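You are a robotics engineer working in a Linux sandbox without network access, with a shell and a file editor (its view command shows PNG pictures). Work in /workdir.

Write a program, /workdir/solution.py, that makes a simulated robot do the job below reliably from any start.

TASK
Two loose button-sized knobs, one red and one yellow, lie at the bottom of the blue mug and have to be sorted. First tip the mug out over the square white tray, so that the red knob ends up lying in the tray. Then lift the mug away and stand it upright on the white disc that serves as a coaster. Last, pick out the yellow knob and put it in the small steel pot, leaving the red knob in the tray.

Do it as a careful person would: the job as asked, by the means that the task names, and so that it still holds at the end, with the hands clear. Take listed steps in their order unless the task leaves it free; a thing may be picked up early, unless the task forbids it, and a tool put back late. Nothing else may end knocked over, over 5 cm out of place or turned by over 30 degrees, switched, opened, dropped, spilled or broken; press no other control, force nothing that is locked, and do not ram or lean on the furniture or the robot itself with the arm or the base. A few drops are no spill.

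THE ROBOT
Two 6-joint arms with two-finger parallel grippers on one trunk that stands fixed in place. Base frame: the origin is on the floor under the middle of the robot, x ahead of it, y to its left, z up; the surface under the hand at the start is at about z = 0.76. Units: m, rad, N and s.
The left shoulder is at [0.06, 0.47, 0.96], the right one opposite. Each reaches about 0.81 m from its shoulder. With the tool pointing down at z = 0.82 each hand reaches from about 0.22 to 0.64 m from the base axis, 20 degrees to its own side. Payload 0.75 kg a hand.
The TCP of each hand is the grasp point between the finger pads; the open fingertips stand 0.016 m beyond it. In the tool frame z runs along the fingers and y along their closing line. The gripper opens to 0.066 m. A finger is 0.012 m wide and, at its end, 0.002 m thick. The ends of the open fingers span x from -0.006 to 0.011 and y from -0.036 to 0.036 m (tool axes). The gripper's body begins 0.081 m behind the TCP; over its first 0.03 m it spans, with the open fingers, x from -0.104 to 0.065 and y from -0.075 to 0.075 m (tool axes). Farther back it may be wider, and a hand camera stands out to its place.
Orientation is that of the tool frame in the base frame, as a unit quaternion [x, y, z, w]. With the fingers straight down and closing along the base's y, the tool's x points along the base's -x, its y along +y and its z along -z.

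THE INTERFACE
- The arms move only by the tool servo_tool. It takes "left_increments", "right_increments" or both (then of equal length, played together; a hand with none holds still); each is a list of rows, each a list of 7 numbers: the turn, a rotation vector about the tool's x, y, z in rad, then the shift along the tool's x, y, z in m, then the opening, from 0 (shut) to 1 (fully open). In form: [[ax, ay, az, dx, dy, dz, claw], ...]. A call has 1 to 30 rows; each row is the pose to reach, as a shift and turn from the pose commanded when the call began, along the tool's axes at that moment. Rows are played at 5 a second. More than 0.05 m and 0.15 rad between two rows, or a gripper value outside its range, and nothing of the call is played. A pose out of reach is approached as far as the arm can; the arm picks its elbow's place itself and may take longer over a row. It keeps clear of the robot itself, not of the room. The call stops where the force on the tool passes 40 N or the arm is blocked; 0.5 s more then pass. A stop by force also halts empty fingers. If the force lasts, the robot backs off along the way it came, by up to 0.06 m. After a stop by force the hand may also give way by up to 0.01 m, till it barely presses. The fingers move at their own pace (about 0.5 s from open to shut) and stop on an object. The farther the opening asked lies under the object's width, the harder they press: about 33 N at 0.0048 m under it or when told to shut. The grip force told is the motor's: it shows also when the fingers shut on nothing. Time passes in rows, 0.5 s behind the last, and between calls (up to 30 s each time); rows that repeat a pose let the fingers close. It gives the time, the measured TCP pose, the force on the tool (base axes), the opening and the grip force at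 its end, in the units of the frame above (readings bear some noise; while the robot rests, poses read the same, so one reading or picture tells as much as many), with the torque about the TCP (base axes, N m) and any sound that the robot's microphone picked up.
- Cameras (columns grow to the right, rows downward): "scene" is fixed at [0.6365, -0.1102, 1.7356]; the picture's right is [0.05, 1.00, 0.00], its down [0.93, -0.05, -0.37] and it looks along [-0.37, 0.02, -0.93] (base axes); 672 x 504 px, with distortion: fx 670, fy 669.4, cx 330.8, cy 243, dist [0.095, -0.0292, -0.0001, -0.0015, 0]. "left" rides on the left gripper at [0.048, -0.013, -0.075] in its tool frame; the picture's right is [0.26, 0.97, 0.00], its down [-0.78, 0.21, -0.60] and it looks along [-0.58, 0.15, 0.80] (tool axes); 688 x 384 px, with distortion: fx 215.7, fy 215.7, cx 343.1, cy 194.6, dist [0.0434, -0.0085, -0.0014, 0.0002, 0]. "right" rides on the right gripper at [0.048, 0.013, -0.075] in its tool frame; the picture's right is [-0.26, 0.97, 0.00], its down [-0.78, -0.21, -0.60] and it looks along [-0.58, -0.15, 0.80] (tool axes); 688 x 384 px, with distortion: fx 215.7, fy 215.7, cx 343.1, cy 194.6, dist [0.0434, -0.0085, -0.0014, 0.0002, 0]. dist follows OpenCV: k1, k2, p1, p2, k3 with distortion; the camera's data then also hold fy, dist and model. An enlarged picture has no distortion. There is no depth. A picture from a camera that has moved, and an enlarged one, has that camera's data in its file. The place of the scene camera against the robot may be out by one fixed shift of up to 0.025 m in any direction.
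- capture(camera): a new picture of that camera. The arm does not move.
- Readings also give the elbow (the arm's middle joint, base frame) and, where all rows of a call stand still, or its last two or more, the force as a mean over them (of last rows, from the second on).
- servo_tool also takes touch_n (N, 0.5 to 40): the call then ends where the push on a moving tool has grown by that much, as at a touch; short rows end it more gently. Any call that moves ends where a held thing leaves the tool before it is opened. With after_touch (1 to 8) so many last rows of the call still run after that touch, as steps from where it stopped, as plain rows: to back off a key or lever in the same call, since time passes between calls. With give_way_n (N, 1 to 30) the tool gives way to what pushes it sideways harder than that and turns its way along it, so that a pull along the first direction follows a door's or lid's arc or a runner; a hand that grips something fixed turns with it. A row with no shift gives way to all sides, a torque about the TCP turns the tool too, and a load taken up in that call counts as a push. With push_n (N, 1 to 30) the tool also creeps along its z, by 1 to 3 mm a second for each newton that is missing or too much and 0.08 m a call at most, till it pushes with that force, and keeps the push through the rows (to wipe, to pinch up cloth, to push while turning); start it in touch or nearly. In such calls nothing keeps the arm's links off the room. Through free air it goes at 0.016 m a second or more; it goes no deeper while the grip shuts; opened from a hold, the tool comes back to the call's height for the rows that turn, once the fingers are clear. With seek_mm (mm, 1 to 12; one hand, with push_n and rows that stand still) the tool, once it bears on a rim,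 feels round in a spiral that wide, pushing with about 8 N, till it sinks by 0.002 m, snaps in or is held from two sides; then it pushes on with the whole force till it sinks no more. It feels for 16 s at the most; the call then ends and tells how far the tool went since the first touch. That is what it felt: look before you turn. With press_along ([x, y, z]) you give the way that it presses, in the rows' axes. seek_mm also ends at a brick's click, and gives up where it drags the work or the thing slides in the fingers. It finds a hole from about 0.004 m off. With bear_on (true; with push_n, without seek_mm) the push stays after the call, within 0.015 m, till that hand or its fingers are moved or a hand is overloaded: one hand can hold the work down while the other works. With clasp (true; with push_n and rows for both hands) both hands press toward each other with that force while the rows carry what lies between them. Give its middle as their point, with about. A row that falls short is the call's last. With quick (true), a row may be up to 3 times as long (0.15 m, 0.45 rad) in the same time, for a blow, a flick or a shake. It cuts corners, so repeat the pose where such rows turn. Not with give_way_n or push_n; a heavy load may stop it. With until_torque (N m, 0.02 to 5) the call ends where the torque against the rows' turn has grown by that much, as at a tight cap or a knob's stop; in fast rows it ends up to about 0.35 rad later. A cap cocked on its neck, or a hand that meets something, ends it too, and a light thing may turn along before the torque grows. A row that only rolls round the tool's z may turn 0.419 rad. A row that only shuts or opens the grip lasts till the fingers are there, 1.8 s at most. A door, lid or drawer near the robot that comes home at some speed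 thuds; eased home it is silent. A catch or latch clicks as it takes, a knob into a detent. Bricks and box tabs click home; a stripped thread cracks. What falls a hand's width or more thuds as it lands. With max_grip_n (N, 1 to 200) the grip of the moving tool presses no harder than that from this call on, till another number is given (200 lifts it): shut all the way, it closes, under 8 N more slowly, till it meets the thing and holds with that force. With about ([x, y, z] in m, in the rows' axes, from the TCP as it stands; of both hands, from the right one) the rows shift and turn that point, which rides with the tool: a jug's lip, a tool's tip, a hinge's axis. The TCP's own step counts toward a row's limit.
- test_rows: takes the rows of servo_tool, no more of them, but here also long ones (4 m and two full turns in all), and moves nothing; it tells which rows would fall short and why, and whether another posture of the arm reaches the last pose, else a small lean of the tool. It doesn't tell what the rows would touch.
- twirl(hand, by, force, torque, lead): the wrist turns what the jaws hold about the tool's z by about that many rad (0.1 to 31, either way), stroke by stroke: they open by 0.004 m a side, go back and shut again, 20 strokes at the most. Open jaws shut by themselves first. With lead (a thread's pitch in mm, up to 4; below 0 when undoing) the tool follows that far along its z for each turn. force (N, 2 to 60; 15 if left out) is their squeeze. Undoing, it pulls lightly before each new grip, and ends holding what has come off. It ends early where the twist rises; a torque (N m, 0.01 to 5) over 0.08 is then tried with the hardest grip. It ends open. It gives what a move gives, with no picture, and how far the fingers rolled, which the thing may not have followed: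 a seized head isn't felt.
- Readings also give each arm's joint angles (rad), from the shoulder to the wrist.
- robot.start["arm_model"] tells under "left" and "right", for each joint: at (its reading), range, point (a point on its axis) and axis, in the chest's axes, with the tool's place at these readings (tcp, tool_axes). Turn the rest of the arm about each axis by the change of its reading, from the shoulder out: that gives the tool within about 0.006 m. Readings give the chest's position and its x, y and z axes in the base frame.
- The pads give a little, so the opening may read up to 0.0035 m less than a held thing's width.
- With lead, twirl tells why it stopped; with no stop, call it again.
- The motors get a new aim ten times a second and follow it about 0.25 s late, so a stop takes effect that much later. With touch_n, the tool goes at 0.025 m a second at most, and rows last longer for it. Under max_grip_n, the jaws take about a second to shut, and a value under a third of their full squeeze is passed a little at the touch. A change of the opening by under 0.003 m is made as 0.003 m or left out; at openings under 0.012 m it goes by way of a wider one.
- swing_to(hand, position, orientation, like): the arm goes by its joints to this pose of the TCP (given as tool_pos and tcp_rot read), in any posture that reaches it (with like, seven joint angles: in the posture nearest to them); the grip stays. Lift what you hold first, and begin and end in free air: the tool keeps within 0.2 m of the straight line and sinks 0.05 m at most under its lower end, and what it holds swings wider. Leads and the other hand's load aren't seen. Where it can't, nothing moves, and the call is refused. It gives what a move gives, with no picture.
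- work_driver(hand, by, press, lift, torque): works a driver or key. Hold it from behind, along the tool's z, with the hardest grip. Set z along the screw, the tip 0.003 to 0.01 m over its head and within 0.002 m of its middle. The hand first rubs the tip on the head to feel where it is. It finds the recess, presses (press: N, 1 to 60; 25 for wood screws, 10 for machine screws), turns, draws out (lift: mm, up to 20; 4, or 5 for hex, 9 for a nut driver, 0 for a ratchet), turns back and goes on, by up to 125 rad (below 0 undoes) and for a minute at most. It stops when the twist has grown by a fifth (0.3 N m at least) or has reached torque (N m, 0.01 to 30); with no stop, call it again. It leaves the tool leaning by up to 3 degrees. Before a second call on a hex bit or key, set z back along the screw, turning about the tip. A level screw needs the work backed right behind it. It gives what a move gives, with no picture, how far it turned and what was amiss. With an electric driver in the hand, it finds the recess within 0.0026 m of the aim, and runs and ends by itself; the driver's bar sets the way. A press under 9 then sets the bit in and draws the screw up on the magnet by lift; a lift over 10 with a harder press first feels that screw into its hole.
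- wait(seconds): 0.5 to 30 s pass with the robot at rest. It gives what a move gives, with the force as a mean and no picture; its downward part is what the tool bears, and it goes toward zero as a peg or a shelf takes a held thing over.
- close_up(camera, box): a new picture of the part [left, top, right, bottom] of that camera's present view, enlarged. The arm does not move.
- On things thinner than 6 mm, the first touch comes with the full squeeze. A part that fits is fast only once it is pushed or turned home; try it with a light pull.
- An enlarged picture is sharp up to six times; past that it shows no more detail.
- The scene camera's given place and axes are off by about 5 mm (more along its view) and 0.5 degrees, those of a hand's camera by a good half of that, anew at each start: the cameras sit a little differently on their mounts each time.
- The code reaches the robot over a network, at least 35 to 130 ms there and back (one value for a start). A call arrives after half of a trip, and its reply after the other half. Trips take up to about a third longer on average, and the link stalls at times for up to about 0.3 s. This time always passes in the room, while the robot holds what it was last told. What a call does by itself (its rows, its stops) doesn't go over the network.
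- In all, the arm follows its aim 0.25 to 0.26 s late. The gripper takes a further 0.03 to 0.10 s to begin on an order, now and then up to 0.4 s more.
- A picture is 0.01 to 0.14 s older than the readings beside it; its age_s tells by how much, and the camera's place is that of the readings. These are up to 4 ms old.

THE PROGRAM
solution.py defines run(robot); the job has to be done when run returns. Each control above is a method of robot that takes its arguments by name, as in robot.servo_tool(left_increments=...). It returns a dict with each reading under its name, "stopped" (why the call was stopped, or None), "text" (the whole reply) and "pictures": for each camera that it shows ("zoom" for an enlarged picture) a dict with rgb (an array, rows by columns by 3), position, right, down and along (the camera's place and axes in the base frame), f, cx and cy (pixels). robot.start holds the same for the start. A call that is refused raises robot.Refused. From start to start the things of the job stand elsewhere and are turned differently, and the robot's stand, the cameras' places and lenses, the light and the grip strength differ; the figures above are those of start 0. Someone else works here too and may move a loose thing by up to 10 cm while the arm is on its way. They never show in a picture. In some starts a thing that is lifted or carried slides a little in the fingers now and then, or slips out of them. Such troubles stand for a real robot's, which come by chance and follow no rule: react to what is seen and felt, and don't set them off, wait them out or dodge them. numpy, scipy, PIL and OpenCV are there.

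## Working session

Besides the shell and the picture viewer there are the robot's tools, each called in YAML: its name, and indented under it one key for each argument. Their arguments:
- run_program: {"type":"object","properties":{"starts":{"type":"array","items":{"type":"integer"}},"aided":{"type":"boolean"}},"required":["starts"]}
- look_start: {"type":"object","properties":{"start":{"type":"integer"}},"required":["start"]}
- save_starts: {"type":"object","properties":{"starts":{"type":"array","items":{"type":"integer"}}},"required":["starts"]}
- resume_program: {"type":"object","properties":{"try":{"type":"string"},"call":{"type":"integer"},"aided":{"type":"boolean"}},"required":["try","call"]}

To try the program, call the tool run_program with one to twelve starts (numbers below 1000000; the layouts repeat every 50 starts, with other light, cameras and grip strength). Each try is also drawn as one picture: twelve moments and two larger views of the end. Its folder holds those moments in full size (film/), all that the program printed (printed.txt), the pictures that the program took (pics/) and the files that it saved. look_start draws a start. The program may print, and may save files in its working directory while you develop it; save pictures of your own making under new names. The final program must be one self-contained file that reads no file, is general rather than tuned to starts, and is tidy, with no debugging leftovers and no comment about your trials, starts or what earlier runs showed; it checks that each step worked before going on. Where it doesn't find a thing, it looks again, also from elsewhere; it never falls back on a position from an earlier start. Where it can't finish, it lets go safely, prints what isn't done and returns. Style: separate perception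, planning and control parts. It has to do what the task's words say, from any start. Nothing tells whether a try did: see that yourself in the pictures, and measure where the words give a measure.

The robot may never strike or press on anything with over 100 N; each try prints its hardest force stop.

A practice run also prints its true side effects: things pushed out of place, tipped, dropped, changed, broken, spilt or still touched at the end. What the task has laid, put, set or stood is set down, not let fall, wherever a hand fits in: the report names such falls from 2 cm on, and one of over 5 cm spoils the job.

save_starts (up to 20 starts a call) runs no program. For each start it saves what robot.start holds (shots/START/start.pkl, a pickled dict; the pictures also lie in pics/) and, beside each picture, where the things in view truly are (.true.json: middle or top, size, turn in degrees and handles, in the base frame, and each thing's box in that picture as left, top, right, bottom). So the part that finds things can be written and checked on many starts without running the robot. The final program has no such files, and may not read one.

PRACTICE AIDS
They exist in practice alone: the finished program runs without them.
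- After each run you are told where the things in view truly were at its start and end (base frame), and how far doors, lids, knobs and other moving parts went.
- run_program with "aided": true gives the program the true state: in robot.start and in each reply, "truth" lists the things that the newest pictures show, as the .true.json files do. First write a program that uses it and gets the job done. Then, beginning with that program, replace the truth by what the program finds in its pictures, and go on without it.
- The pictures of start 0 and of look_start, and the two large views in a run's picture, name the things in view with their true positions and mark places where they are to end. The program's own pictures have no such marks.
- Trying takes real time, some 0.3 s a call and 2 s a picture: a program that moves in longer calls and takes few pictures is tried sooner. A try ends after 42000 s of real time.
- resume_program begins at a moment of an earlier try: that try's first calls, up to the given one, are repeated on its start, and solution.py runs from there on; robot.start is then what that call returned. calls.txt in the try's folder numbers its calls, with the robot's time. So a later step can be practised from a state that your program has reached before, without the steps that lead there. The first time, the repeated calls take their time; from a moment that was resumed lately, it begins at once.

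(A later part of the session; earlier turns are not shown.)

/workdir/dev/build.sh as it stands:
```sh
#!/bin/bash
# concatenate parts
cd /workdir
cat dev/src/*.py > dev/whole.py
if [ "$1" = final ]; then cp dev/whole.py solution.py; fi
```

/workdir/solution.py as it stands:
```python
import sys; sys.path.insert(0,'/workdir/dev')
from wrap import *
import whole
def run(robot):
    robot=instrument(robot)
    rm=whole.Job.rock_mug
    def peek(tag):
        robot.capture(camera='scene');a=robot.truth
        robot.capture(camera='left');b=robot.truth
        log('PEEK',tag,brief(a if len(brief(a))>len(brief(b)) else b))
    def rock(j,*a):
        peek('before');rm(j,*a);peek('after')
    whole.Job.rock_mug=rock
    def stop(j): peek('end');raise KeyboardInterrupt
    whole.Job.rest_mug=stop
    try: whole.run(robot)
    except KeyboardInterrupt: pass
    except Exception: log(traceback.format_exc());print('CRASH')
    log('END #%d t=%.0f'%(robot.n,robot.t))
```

run_program:
  starts: [88,72,86,57,54,99]
  aided: true

```text
start 88: the program ran to its end; ended at 135 s after 72 calls; force stops 0; side effects: tea mug tipped; tea mug is still touched; picture: runs/063_start88/film.png
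truly, at the start (base frame, m): mug middle [0.424, -0.393, 0.807], turned 138.0 degrees; badge tub middle [0.381, -0.15, 0.775], turned -96.0 degrees; spare knob middle [0.445, -0.412, 0.775], turned 138.0 degrees; badge tub top [0.381, -0.15, 0.763], turned -96.0 degrees; blank disc middle [0.43, 0.12, 0.761], turned -90.0 degrees; spare knob middle [0.429, -0.398, 0.775], turned 138.0 degrees; cleaning pot middle [0.276, 0.12, 0.803], turned 103.0 degrees; cell tester lid middle [0.553, 0.29, 0.82], turned to -0.0 degrees (shut 0.0, open 100.0); charging pad middle [0.59, 0.435, 0.766], turned -90.0 degrees; desk headphones lead middle [0.433, 0.684, 0.763]; cell tester test key middle [0.532, 0.242, 0.799], slid to -0.0 (shut 0.0, open 0.003); cell tester middle [0.55, 0.26, 0.778], turned -90.0 degrees; desk headphones middle [0.47, 0.73, 0.797], turned 90.0 degrees; rechargeable cell middle [0.65, 0.35, 0.784], turned -90.0 degrees; cassette recorder record key middle [0.53, 0.167, 0.819], slid to -0.0 (shut 0.0, open 0.003); rechargeable cell middle [0.66, 0.31, 0.784], turned -90.0 degrees
truly, at the end (base frame, m): mug middle [0.405, -0.156, 0.92], turned -143.0 degrees; badge tub middle [0.381, -0.15, 0.775], turned -96.0 degrees; spare knob middle [0.357, -0.105, 0.772], turned 58.0 degrees; badge tub top [0.381, -0.15, 0.763], turned -96.0 degrees; blank disc middle [0.43, 0.12, 0.761], turned -90.0 degrees; spare knob middle [0.359, -0.149, 0.772], turned -12.0 degrees; cleaning pot middle [0.276, 0.12, 0.803], turned 103.0 degrees; mixer second channel fader middle [0.554, -0.119, 0.829], slid to 0.0 (shut 0.0, open 0.066); mixer third channel fader middle [0.554, -0.173, 0.829], slid to 0.0 (shut 0.0, open 0.066); mixer fourth channel fader middle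 [0.554, -0.227, 0.829], slid to 0.0 (shut 0.0, open 0.066); mixer first channel fader middle [0.587, -0.065, 0.829], slid to 0.033 (shut 0.0, open 0.066); cassette recorder stop key middle [0.53, 0.043, 0.819], slid to -0.0 (shut 0.0, open 0.003); mixer fifth channel fader middle [0.554, -0.281, 0.829], slid to 0.0 (shut 0.0, open 0.066); cassette recorder forward key middle [0.53, 0.074, 0.819], slid to -0.0 (shut 0.0, open 0.003); cassette recorder level knob middle [0.583, 0.049, 0.825], turned to 135.0 degrees (shut 0.0, open 270.0); cassette recorder rewind key middle [0.53, 0.105, 0.819], slid to -0.0 (shut 0.0, open 0.003)
truly, parts that move: cell tester lid turns from 0 (shut) to 100 (open) degrees: -0 at the start, -0 to -0 on the way, -0 at the end; cell tester test key slides from 0 (shut) to 3 (open) mm: -0 at the start, -0 to -0 on the way, -0 at the end; cassette recorder record key slides from 0 (shut) to 3 (open) mm: -0 at the start, -0 to -0 on the way, -0 at the end; mixer sixth channel fader slides from 0 (shut) to 66 (open) mm: 0 at the start, 0 to 0 on the way, 0 at the end; mixer fifth channel fader slides from 0 (shut) to 66 (open) mm: 0 at the start, 0 to 0 on the way, 0 at the end; mixer fourth channel fader slides from 0 (shut) to 66 (open) mm: 0 at the start, 0 to 0 on the way, 0 at the end; mixer third channel fader slides from 0 (shut) to 66 (open) mm: 0 at the start, 0 to 0 on the way, 0 at the end; mixer second channel fader slides from 0 (shut) to 66 (open) mm: 0 at the start, 0 to 0 on the way, 0 at the end

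start 72: the program ran to its end; ended at 140 s after 76 calls; force stops 0; side effects: tea mug tipped; tea mug is still touched; picture: runs/063_start72/film.png
truly, at the start (base frame, m): mug middle [0.332, -0.344, 0.807], turned 102.0 degrees; badge tub middle [0.329, -0.114, 0.775], turned -4.0 degrees; spare knob middle [0.338, -0.372, 0.775], turned 102.0 degrees; badge tub top [0.329, -0.114, 0.763], turned -4.0 degrees; blank disc middle [0.43, 0.12, 0.761], turned -90.0 degrees; spare knob middle [0.334, -0.35, 0.775], turned 102.0 degrees; cleaning pot middle [0.278, 0.126, 0.803], turned -31.0 degrees; mixer sixth channel fader middle [0.554, -0.335, 0.829], slid to 0.0 (shut 0.0, open 0.066); cell tester lid middle [0.553, 0.29, 0.82], turned to -0.0 degrees (shut 0.0, open 100.0); mixer fifth channel fader middle [0.554, -0.281, 0.829], slid to 0.0 (shut 0.0, open 0.066); drum machine first step key middle [0.529, -0.546, 0.808], slid to -0.0 (shut 0.0, open 0.003); charging pad middle [0.59, 0.435, 0.766], turned -90.0 degrees; mixer fourth channel fader middle [0.554, -0.227, 0.829], slid to 0.0 (shut 0.0, open 0.066); mixer main fader middle [0.62, -0.418, 0.829], slid to 0.066 (shut 0.0, open 0.066); desk headphones lead middle [0.433, 0.684, 0.763]; cell tester test key middle [0.532, 0.242, 0.799], slid to -0.0 (shut 0.0, open 0.003)
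truly, at the end (base frame, m): mug middle [0.338, -0.185, 0.91], turned -47.0 degrees; badge tub middle [0.329, -0.114, 0.775], turned -4.0 degrees; spare knob middle [0.414, -0.105, 0.772], turned 1.0 degrees; badge tub top [0.329, -0.114, 0.763], turned -4.0 degrees; blank disc middle [0.43, 0.12, 0.761], turned -90.0 degrees; spare knob middle [0.431, -0.155, 0.773], turned -45.0 degrees; cleaning pot middle [0.278, 0.126, 0.803], turned -31.0 degrees; mixer second channel fader middle [0.554, -0.119, 0.829], slid to 0.0 (shut 0.0, open 0.066); mixer third channel fader middle [0.554, -0.173, 0.829], slid to 0.0 (shut 0.0, open 0.066); mixer fourth channel fader middle [0.554, -0.227, 0.829], slid to 0.0 (shut 0.0, open 0.066); mixer fifth channel fader middle [0.554, -0.281, 0.829], slid to 0.0 (shut 0.0, open 0.066); mixer first channel fader middle [0.587, -0.065, 0.829], slid to 0.033 (shut 0.0, open 0.066); cassette recorder stop key middle [0.53, 0.043, 0.819], slid to -0.0 (shut 0.0, open 0.003); cassette recorder forward key middle [0.53, 0.074, 0.819], slid to -0.0 (shut 0.0, open 0.003); mixer sixth channel fader middle [0.554, -0.335, 0.829], slid to 0.0 (shut 0.0, open 0.066); cassette recorder level knob middle [0.583, 0.049, 0.825], turned to 135.0 degrees (shut 0.0, open 270.0)
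truly, parts that move: mixer sixth channel fader slides from 0 (shut) to 66 (open) mm: 0 at the start, 0 to 0 on the way, 0 at the end; cell tester lid turns from 0 (shut) to 100 (open) degrees: -0 at the start, -0 to -0 on the way, -0 at the end; mixer fifth channel fader slides from 0 (shut) to 66 (open) mm: 0 at the start, 0 to 0 on the way, 0 at the end; drum machine first step key slides from 0 (shut) to 3 (open) mm: -0 at the start, -0 to -0 on the way, -0 at the end; mixer fourth channel fader slides from 0 (shut) to 66 (open) mm: 0 at the start, 0 to 0 on the way, 0 at the end; mixer main fader slides from 0 (shut) to 66 (open) mm: 66 at the start, 66 to 66 on the way, 66 at the end; cell tester test key slides from 0 (shut) to 3 (open) mm: -0 at the start, -0 to -0 on the way, -0 at the end; mixer third channel fader slides from 0 (shut) to 66 (open) mm: 0 at the start, 0 to 0 on the way, 0 at the end

start 86: the program ran to its end; ended at 139 s after 76 calls; force stops 0; side effects: tea mug tipped; tea mug is still touched; picture: runs/063_start86/film.png
truly, at the start (base frame, m): mug middle [0.439, -0.396, 0.807], turned -64.0 degrees; badge tub middle [0.352, -0.103, 0.775], turned -6.0 degrees; spare knob middle [0.426, -0.37, 0.775], turned -64.0 degrees; badge tub top [0.352, -0.103, 0.763], turned -6.0 degrees; blank disc middle [0.419, 0.256, 0.761], turned 84.0 degrees; spare knob middle [0.436, -0.39, 0.775], turned -64.0 degrees; cleaning pot middle [0.297, 0.114, 0.803], turned 165.0 degrees; mixer sixth channel fader middle [0.554, -0.335, 0.829], slid to 0.0 (shut 0.0, open 0.066); cassette recorder stop key middle [0.53, 0.043, 0.819], slid to -0.0 (shut 0.0, open 0.003); cassette recorder forward key middle [0.53, 0.074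, 0.819], slid to -0.0 (shut 0.0, open 0.003); mixer fifth channel fader middle [0.554, -0.281, 0.829], slid to 0.0 (shut 0.0, open 0.066); cassette recorder rewind key middle [0.53, 0.105, 0.819], slid to -0.0 (shut 0.0, open 0.003); cassette recorder play key middle [0.53, 0.136, 0.819], slid to -0.0 (shut 0.0, open 0.003); mixer fourth channel fader middle [0.554, -0.227, 0.829], slid to 0.0 (shut 0.0, open 0.066); cassette recorder record key middle [0.53, 0.167, 0.819], slid to -0.0 (shut 0.0, open 0.003); cassette recorder level knob middle [0.583, 0.049, 0.825], turned to 135.0 degrees (shut 0.0, open 270.0)
truly, at the end (base frame, m): mug middle [0.417, -0.149, 0.908], turned -93.0 degrees; badge tub middle [0.363, -0.074, 0.775], turned -7.0 degrees; spare knob middle [0.363, -0.099, 0.773], turned 24.0 degrees; badge tub top [0.363, -0.074, 0.763], turned -7.0 degrees; blank disc middle [0.419, 0.256, 0.761], turned 84.0 degrees; spare knob middle [0.249, -0.136, 0.773], turned 5.0 degrees; cleaning pot middle [0.297, 0.114, 0.803], turned 165.0 degrees; mixer second channel fader middle [0.554, -0.119, 0.829], slid to 0.0 (shut 0.0, open 0.066); mixer third channel fader middle [0.554, -0.173, 0.829], slid to 0.0 (shut 0.0, open 0.066); mixer first channel fader middle [0.587, -0.065, 0.829], slid to 0.033 (shut 0.0, open 0.066); mixer fourth channel fader middle [0.554, -0.227, 0.829], slid to 0.0 (shut 0.0, open 0.066); cassette recorder stop key middle [0.53, 0.043, 0.819], slid to -0.0 (shut 0.0, open 0.003); cassette recorder forward key middle [0.53, 0.074, 0.819], slid to -0.0 (shut 0.0, open 0.003); mixer fifth channel fader middle [0.554, -0.281, 0.829], slid to 0.0 (shut 0.0, open 0.066); cassette recorder level knob middle [0.583, 0.049, 0.825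], turned to 135.0 degrees (shut 0.0, open 270.0); cassette recorder rewind key middle [0.53, 0.105, 0.819], slid to -0.0 (shut 0.0, open 0.003)
truly, parts that move: mixer sixth channel fader slides from 0 (shut) to 66 (open) mm: 0 at the start, 0 to 0 on the way, 0 at the end; cassette recorder stop key slides from 0 (shut) to 3 (open) mm: -0 at the start, -0 to -0 on the way, -0 at the end; cassette recorder forward key slides from 0 (shut) to 3 (open) mm: -0 at the start, -0 to -0 on the way, -0 at the end; mixer fifth channel fader slides from 0 (shut) to 66 (open) mm: 0 at the start, 0 to 0 on the way, 0 at the end; cassette recorder rewind key slides from 0 (shut) to 3 (open) mm: -0 at the start, -0 to -0 on the way, -0 at the end; cassette recorder play key slides from 0 (shut) to 3 (open) mm: -0 at the start, -0 to -0 on the way, -0 at the end; mixer fourth channel fader slides from 0 (shut) to 66 (open) mm: 0 at the start, 0 to 0 on the way, 0 at the end; cassette recorder record key slides from 0 (shut) to 3 (open) mm: -0 at the start, -0 to -0 on the way, -0 at the end

start 57: the program ran to its end; ended at 137 s after 74 calls; force stops 0; side effects: tea mug tipped; tea mug is still touched; picture: runs/063_start57/film.png
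truly, at the start (base frame, m): mug middle [0.362, -0.306, 0.807], turned -78.0 degrees; badge tub middle [0.367, -0.096, 0.775], turned 89.0 degrees; spare knob middle [0.356, -0.277, 0.775], turned -78.0 degrees; badge tub top [0.367, -0.096, 0.763], turned 89.0 degrees; blank disc middle [0.43, 0.17, 0.761], turned -90.0 degrees; spare knob middle [0.36, -0.299, 0.775], turned -78.0 degrees; cleaning pot middle [0.333, 0.298, 0.803], turned 28.0 degrees; cassette recorder stop key middle [0.53, 0.093, 0.819], slid to -0.0 (shut 0.0, open 0.003); cassette recorder forward key middle [0.53, 0.124, 0.819], slid to -0.0 (shut 0.0, open 0.003); cassette recorder rewind key middle [0.53, 0.155, 0.819], slid to -0.0 (shut 0.0, open 0.003); cassette recorder play key middle [0.53, 0.186, 0.819], slid to -0.0 (shut 0.0, open 0.003); cassette recorder record key middle [0.53, 0.217, 0.819], slid to -0.0 (shut 0.0, open 0.003); cassette recorder level knob middle [0.583, 0.099, 0.825], turned to 135.0 degrees (shut 0.0, open 270.0); mixer first channel fader middle [0.587, -0.015, 0.829], slid to 0.033 (shut 0.0, open 0.066); mixer second channel fader middle [0.554, -0.069, 0.829], slid to 0.0 (shut 0.0, open 0.066); mixer fourth channel fader middle [0.554, -0.177, 0.829], slid to 0.0 (shut 0.0, open 0.066)
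truly, at the end (base frame, m): mug middle [0.363, -0.15, 0.878], turned -134.0 degrees; badge tub middle [0.367, -0.096, 0.775], turned 89.0 degrees; spare knob middle [0.461, -0.129, 0.773], turned -82.0 degrees; badge tub top [0.367, -0.096, 0.763], turned 89.0 degrees; blank disc middle [0.43, 0.17, 0.761], turned -90.0 degrees; spare knob middle [0.351, -0.079, 0.772], turned -131.0 degrees; cleaning pot middle [0.333, 0.298, 0.803], turned 28.0 degrees; mixer third channel fader middle [0.554, -0.123, 0.829], slid to 0.0 (shut 0.0, open 0.066); mixer second channel fader middle [0.554, -0.069, 0.829], slid to 0.0 (shut 0.0, open 0.066); mixer fourth channel fader middle [0.554, -0.177, 0.829], slid to 0.0 (shut 0.0, open 0.066); mixer fifth channel fader middle [0.554, -0.231, 0.829], slid to 0.0 (shut 0.0, open 0.066); mixer first channel fader middle [0.587, -0.015, 0.829], slid to 0.033 (shut 0.0, open 0.066); cassette recorder stop key middle [0.53, 0.093, 0.819], slid to -0.0 (shut 0.0, open 0.003); mixer sixth channel fader middle [0.554, -0.285, 0.829], slid to 0.0 (shut 0.0, open 0.066); cassette recorder forward key middle [0.53, 0.124, 0.819], slid to -0.0 (shut 0.0, open 0.003); mixer third channel mute switch middle [0.657, -0.123, 0.827], turned to -7.0 degrees (shut -7.0, open 7.0)
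truly, parts that move: cassette recorder stop key slides from 0 (shut) to 3 (open) mm: -0 at the start, -0 to -0 on the way, -0 at the end; cassette recorder forward key slides from 0 (shut) to 3 (open) mm: -0 at the start, -0 to -0 on the way, -0 at the end; cassette recorder rewind key slides from 0 (shut) to 3 (open) mm: -0 at the start, -0 to -0 on the way, -0 at the end; cassette recorder play key slides from 0 (shut) to 3 (open) mm: -0 at the start, -0 to -0 on the way, -0 at the end; cassette recorder record key slides from 0 (shut) to 3 (open) mm: -0 at the start, -0 to -0 on the way, -0 at the end; cassette recorder level knob turns from 0 (shut) to 270 (open) degrees: 135 at the start, 135 to 135 on the way, 135 at the end; mixer first channel fader slides from 0 (shut) to 66 (open) mm: 33 at the start, 33 to 33 on the way, 33 at the end; mixer second channel fader slides from 0 (shut) to 66 (open) mm: 0 at the start, 0 to 0 on the way, 0 at the end

start 54: the program ran to its end; ended at 135 s after 73 calls; force stops 0; side effects: tea mug tipped; tea mug is still touched; picture: runs/063_start54/film.png
truly, at the start (base frame, m): mug middle [0.367, -0.353, 0.807], turned -4.0 degrees; badge tub middle [0.351, -0.062, 0.775], turned -7.0 degrees; spare knob middle [0.338, -0.351, 0.775], turned -4.0 degrees; badge tub top [0.351, -0.062, 0.763], turned -7.0 degrees; blank disc middle [0.427, 0.21, 0.761], turned -90.0 degrees; spare knob middle [0.36, -0.353, 0.775], turned -4.0 degrees; cleaning pot middle [0.301, 0.151, 0.803], turned 86.0 degrees; cassette recorder stop key middle [0.53, 0.093, 0.819], slid to -0.0 (shut 0.0, open 0.003); cassette recorder forward key middle [0.53, 0.124, 0.819], slid to -0.0 (shut 0.0, open 0.003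); cassette recorder rewind key middle [0.53, 0.155, 0.819], slid to -0.0 (shut 0.0, open 0.003); mixer second channel fader middle [0.554, -0.069, 0.829], slid to 0.0 (shut 0.0, open 0.066); cassette recorder play key middle [0.53, 0.186, 0.819], slid to -0.0 (shut 0.0, open 0.003); cassette recorder level knob middle [0.583, 0.099, 0.825], turned to 135.0 degrees (shut 0.0, open 270.0); mixer first channel fader middle [0.587, -0.015, 0.829], slid to 0.033 (shut 0.0, open 0.066); cassette recorder record key middle [0.53, 0.217, 0.819], slid to -0.0 (shut 0.0, open 0.003); mixer third channel fader middle [0.554, -0.123, 0.829], slid to 0.0 (shut 0.0, open 0.066)
truly, at the end (base frame, m): mug middle [0.401, -0.119, 0.909], turned -115.0 degrees; badge tub middle [0.351, -0.062, 0.775], turned -7.0 degrees; badge tub top [0.351, -0.062, 0.763], turned -7.0 degrees; blank disc middle [0.427, 0.21, 0.761], turned -90.0 degrees; spare knob middle [0.336, -0.165, 0.773], turned -11.0 degrees; cleaning pot middle [0.301, 0.151, 0.803], turned 86.0 degrees; mixer second channel fader middle [0.554, -0.069, 0.829], slid to 0.0 (shut 0.0, open 0.066); mixer third channel fader middle [0.554, -0.123, 0.829], slid to 0.0 (shut 0.0, open 0.066); mixer fourth channel fader middle [0.554, -0.177, 0.829], slid to 0.0 (shut 0.0, open 0.066); mixer first channel fader middle [0.587, -0.015, 0.829], slid to 0.033 (shut 0.0, open 0.066); cassette recorder stop key middle [0.53, 0.093, 0.819], slid to -0.0 (shut 0.0, open 0.003); mixer fifth channel fader middle [0.554, -0.231, 0.829], slid to 0.0 (shut 0.0, open 0.066); cassette recorder forward key middle [0.53, 0.124, 0.819], slid to -0.0 (shut 0.0, open 0.003); cassette recorder level knob middle [0.583, 0.099, 0.825], turned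 to 135.0 degrees (shut 0.0, open 270.0); mixer sixth channel fader middle [0.554, -0.285, 0.829], slid to 0.0 (shut 0.0, open 0.066); cassette recorder rewind key middle [0.53, 0.155, 0.819], slid to -0.0 (shut 0.0, open 0.003)
truly, parts that move: cassette recorder stop key slides from 0 (shut) to 3 (open) mm: -0 at the start, -0 to -0 on the way, -0 at the end; cassette recorder forward key slides from 0 (shut) to 3 (open) mm: -0 at the start, -0 to -0 on the way, -0 at the end; cassette recorder rewind key slides from 0 (shut) to 3 (open) mm: -0 at the start, -0 to -0 on the way, -0 at the end; mixer second channel fader slides from 0 (shut) to 66 (open) mm: 0 at the start, 0 to 0 on the way, 0 at the end; cassette recorder play key slides from 0 (shut) to 3 (open) mm: -0 at the start, -0 to -0 on the way, -0 at the end; cassette recorder level knob turns from 0 (shut) to 270 (open) degrees: 135 at the start, 135 to 135 on the way, 135 at the end; mixer first channel fader slides from 0 (shut) to 66 (open) mm: 33 at the start, 33 to 33 on the way, 33 at the end; cassette recorder record key slides from 0 (shut) to 3 (open) mm: -0 at the start, -0 to -0 on the way, -0 at the end

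start 99: the program ran to its end; ended at 135 s after 76 calls; force stops 0; side effects: tea mug tipped; tea mug is still touched; tea mug does not stay where it was left; picture: runs/063_start99/film.png
truly, at the start (base frame, m): mug middle [0.48, -0.439, 0.807], turned -29.0 degrees; badge tub middle [0.375, -0.18, 0.775], turned -172.0 degrees; spare knob middle [0.454, -0.425, 0.775], turned -29.0 degrees; badge tub top [0.375, -0.18, 0.763], turned -172.0 degrees; blank disc middle [0.48, 0.02, 0.761], turned -90.0 degrees; spare knob middle [0.474, -0.435, 0.775], turned -29.0 degrees; cleaning pot middle [0.406, 0.151, 0.803], turned -137.0 degrees; desk headphones lead middle [0.483, 0.583, 0.763]; desk headphones middle [0.52, 0.63, 0.797], turned 90.0 degrees; charging pad middle [0.64, 0.335, 0.766], turned -90.0 degrees; mixer fifth channel fader middle [0.604, -0.381, 0.829], slid to 0.0 (shut 0.0, open 0.066); mixer fourth channel fader middle [0.604, -0.327, 0.829], slid to 0.0 (shut 0.0, open 0.066); cell tester lid middle [0.603, 0.19, 0.82], turned to -0.0 degrees (shut 0.0, open 100.0); mixer sixth channel fader middle [0.604, -0.435, 0.829], slid to 0.0 (shut 0.0, open 0.066); mixer third channel fader middle [0.604, -0.273, 0.829], slid to 0.0 (shut 0.0, open 0.066); mixer second channel fader middle [0.604, -0.219, 0.829], slid to 0.0 (shut 0.0, open 0.066)
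truly, at the end (base frame, m): mug middle [0.381, -0.181, 0.916], turned -152.0 degrees; badge tub middle [0.375, -0.18, 0.775], turned -172.0 degrees; spare knob middle [0.385, -0.072, 0.773], turned 47.0 degrees; badge tub top [0.375, -0.18, 0.763], turned -172.0 degrees; blank disc middle [0.48, 0.02, 0.761], turned -90.0 degrees; spare knob middle [0.406, -0.129, 0.773], turned 48.0 degrees; cleaning pot middle [0.406, 0.151, 0.803], turned -137.0 degrees; cassette recorder stop key middle [0.58, -0.057, 0.819], slid to -0.0 (shut 0.0, open 0.003); mixer second channel fader middle [0.604, -0.219, 0.829], slid to 0.0 (shut 0.0, open 0.066); cassette recorder forward key middle [0.58, -0.026, 0.819], slid to -0.0 (shut 0.0, open 0.003); cassette recorder rewind key middle [0.58, 0.005, 0.819], slid to -0.0 (shut 0.0, open 0.003); mixer third channel fader middle [0.604, -0.273, 0.829], slid to 0.0 (shut 0.0, open 0.066); mixer first channel fader middle [0.637, -0.165, 0.829], slid to 0.033 (shut 0.0, open 0.066); cassette recorder play key middle [0.58, 0.036, 0.819], slid to -0.0 (shut 0.0, open 0.003); cassette recorder level knob middle [0.633, -0.051, 0.825], turned to 135.0 degrees (shut 0.0, open 270.0); mixer fourth channel fader middle [0.604, -0.327, 0.829], slid to 0.0 (shut 0.0, open 0.066)
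truly, parts that move: mixer fifth channel fader slides from 0 (shut) to 66 (open) mm: 0 at the start, 0 to 0 on the way, 0 at the end; mixer fourth channel fader slides from 0 (shut) to 66 (open) mm: 0 at the start, 0 to 0 on the way, 0 at the end; cell tester lid turns from 0 (shut) to 100 (open) degrees: -0 at the start, -0 to -0 on the way, -0 at the end; mixer sixth channel fader slides from 0 (shut) to 66 (open) mm: 0 at the start, 0 to 0 on the way, 0 at the end; mixer third channel fader slides from 0 (shut) to 66 (open) mm: 0 at the start, 0 to 0 on the way, 0 at the end; mixer second channel fader slides from 0 (shut) to 66 (open) mm: 0 at the start, 0 to 0 on the way, 0 at the end; cassette recorder stop key slides from 0 (shut) to 3 (open) mm: -0 at the start, -0 to -0 on the way, -0 at the end; cassette recorder forward key slides from 0 (shut) to 3 (open) mm: -0 at the start, -0 to -0 on the way, -0 at the end
```

```bash
cd /workdir && for d in runs/063_*; do echo == $d; grep -E '^(PEEK|PRINT)|!!' $d/log.txt | cut -c1-170; done
```

```text
== runs/063_start54
PEEK before  | mug 0.407 -0.126 0.860 t107 y-121 | knob 0.368 0.034 0.772 t180 y-52 | knob 0.336 -0.165 0.773 t97 y-11
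PEEK after  | mug 0.407 -0.127 0.860 t107 y-121 | knob 0.336 -0.165 0.773 t97 y-11
PEEK end  | mug 0.401 -0.119 0.909 t118 y-115 | knob 0.336 -0.165 0.773 t97 y-11
== runs/063_start57
PEEK before  | mug 0.363 -0.159 0.838 t105 y-148 | knob 0.407 -0.073 0.776 t79 y164 | knob 0.362 -0.095 0.792 t175 y-151
PEEK after  | mug 0.361 -0.159 0.837 t105 y-149 | knob 0.461 -0.129 0.773 t97 y-82 | knob 0.351 -0.079 0.772 t180 y-131
PEEK end  | mug 0.363 -0.150 0.878 t117 y-134 | knob 0.461 -0.129 0.773 t97 y-82 | knob 0.351 -0.079 0.772 t180 y-131
== runs/063_start72
PEEK before  | mug 0.336 -0.193 0.862 t106 y-33 | knob 0.414 -0.105 0.772 t180 y1 | knob 0.325 -0.222 0.860 t114 y-39
PEEK after  | mug 0.337 -0.195 0.860 t105 y-33 | knob 0.414 -0.105 0.772 t180 y1 | knob 0.431 -0.155 0.773 t97 y-45
PEEK end  | mug 0.338 -0.185 0.910 t117 y-47 | knob 0.414 -0.105 0.772 t180 y1 | knob 0.431 -0.155 0.773 t97 y-45
== runs/063_start86
PEEK before  | mug 0.423 -0.156 0.856 t107 y-106 | knob 0.249 -0.136 0.773 t97 y5
PEEK after  | mug 0.422 -0.155 0.856 t107 y-107 | knob 0.249 -0.136 0.773 t97 y5
PEEK end  | mug 0.417 -0.149 0.908 t119 y-93 | knob 0.249 -0.136 0.773 t97 y5
== runs/063_start88
PEEK before  | mug 0.416 -0.164 0.870 t106 y-137 | knob 0.377 -0.114 0.772 t180 y36 | knob 0.452 -0.180 0.846 t114 y-110
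PEEK after  | mug 0.415 -0.165 0.870 t106 y-137 | knob 0.357 -0.105 0.772 t180 y58 | knob 0.359 -0.149 0.772 t0 y-12
PEEK end  | mug 0.405 -0.156 0.920 t118 y-143 | knob 0.359 -0.149 0.772 t0 y-12
== runs/063_start99
PEEK before  | mug 0.389 -0.190 0.883 t105 y-146 | knob 0.296 -0.162 0.774 t104 y169 | knob 0.406 -0.119 0.774 t104 y-19
PEEK after  | mug 0.390 -0.190 0.883 t105 y-146 | knob 0.385 -0.072 0.773 t97 y47 | knob 0.406 -0.129 0.773 t97 y48
PEEK end  | mug 0.381 -0.181 0.916 t117 y-152 | knob 0.385 -0.072 0.773 t97 y47 | knob 0.406 -0.129 0.773 t97 y48
```

```bash
cd /workdir && dev/build.sh final && cp solution.py dev/final_v4.py && awk 'length>120{print FILENAME": "FNR}' solution.py; python3 -m pyflakes solution.py 2>&1 | head; python3 -c "import ast;ast.parse(open('solution.py').read())"; grep -nE "open\(|pickle|truth|/workdir" solution.py
```

```text
python3.13: No module named pyflakes
```

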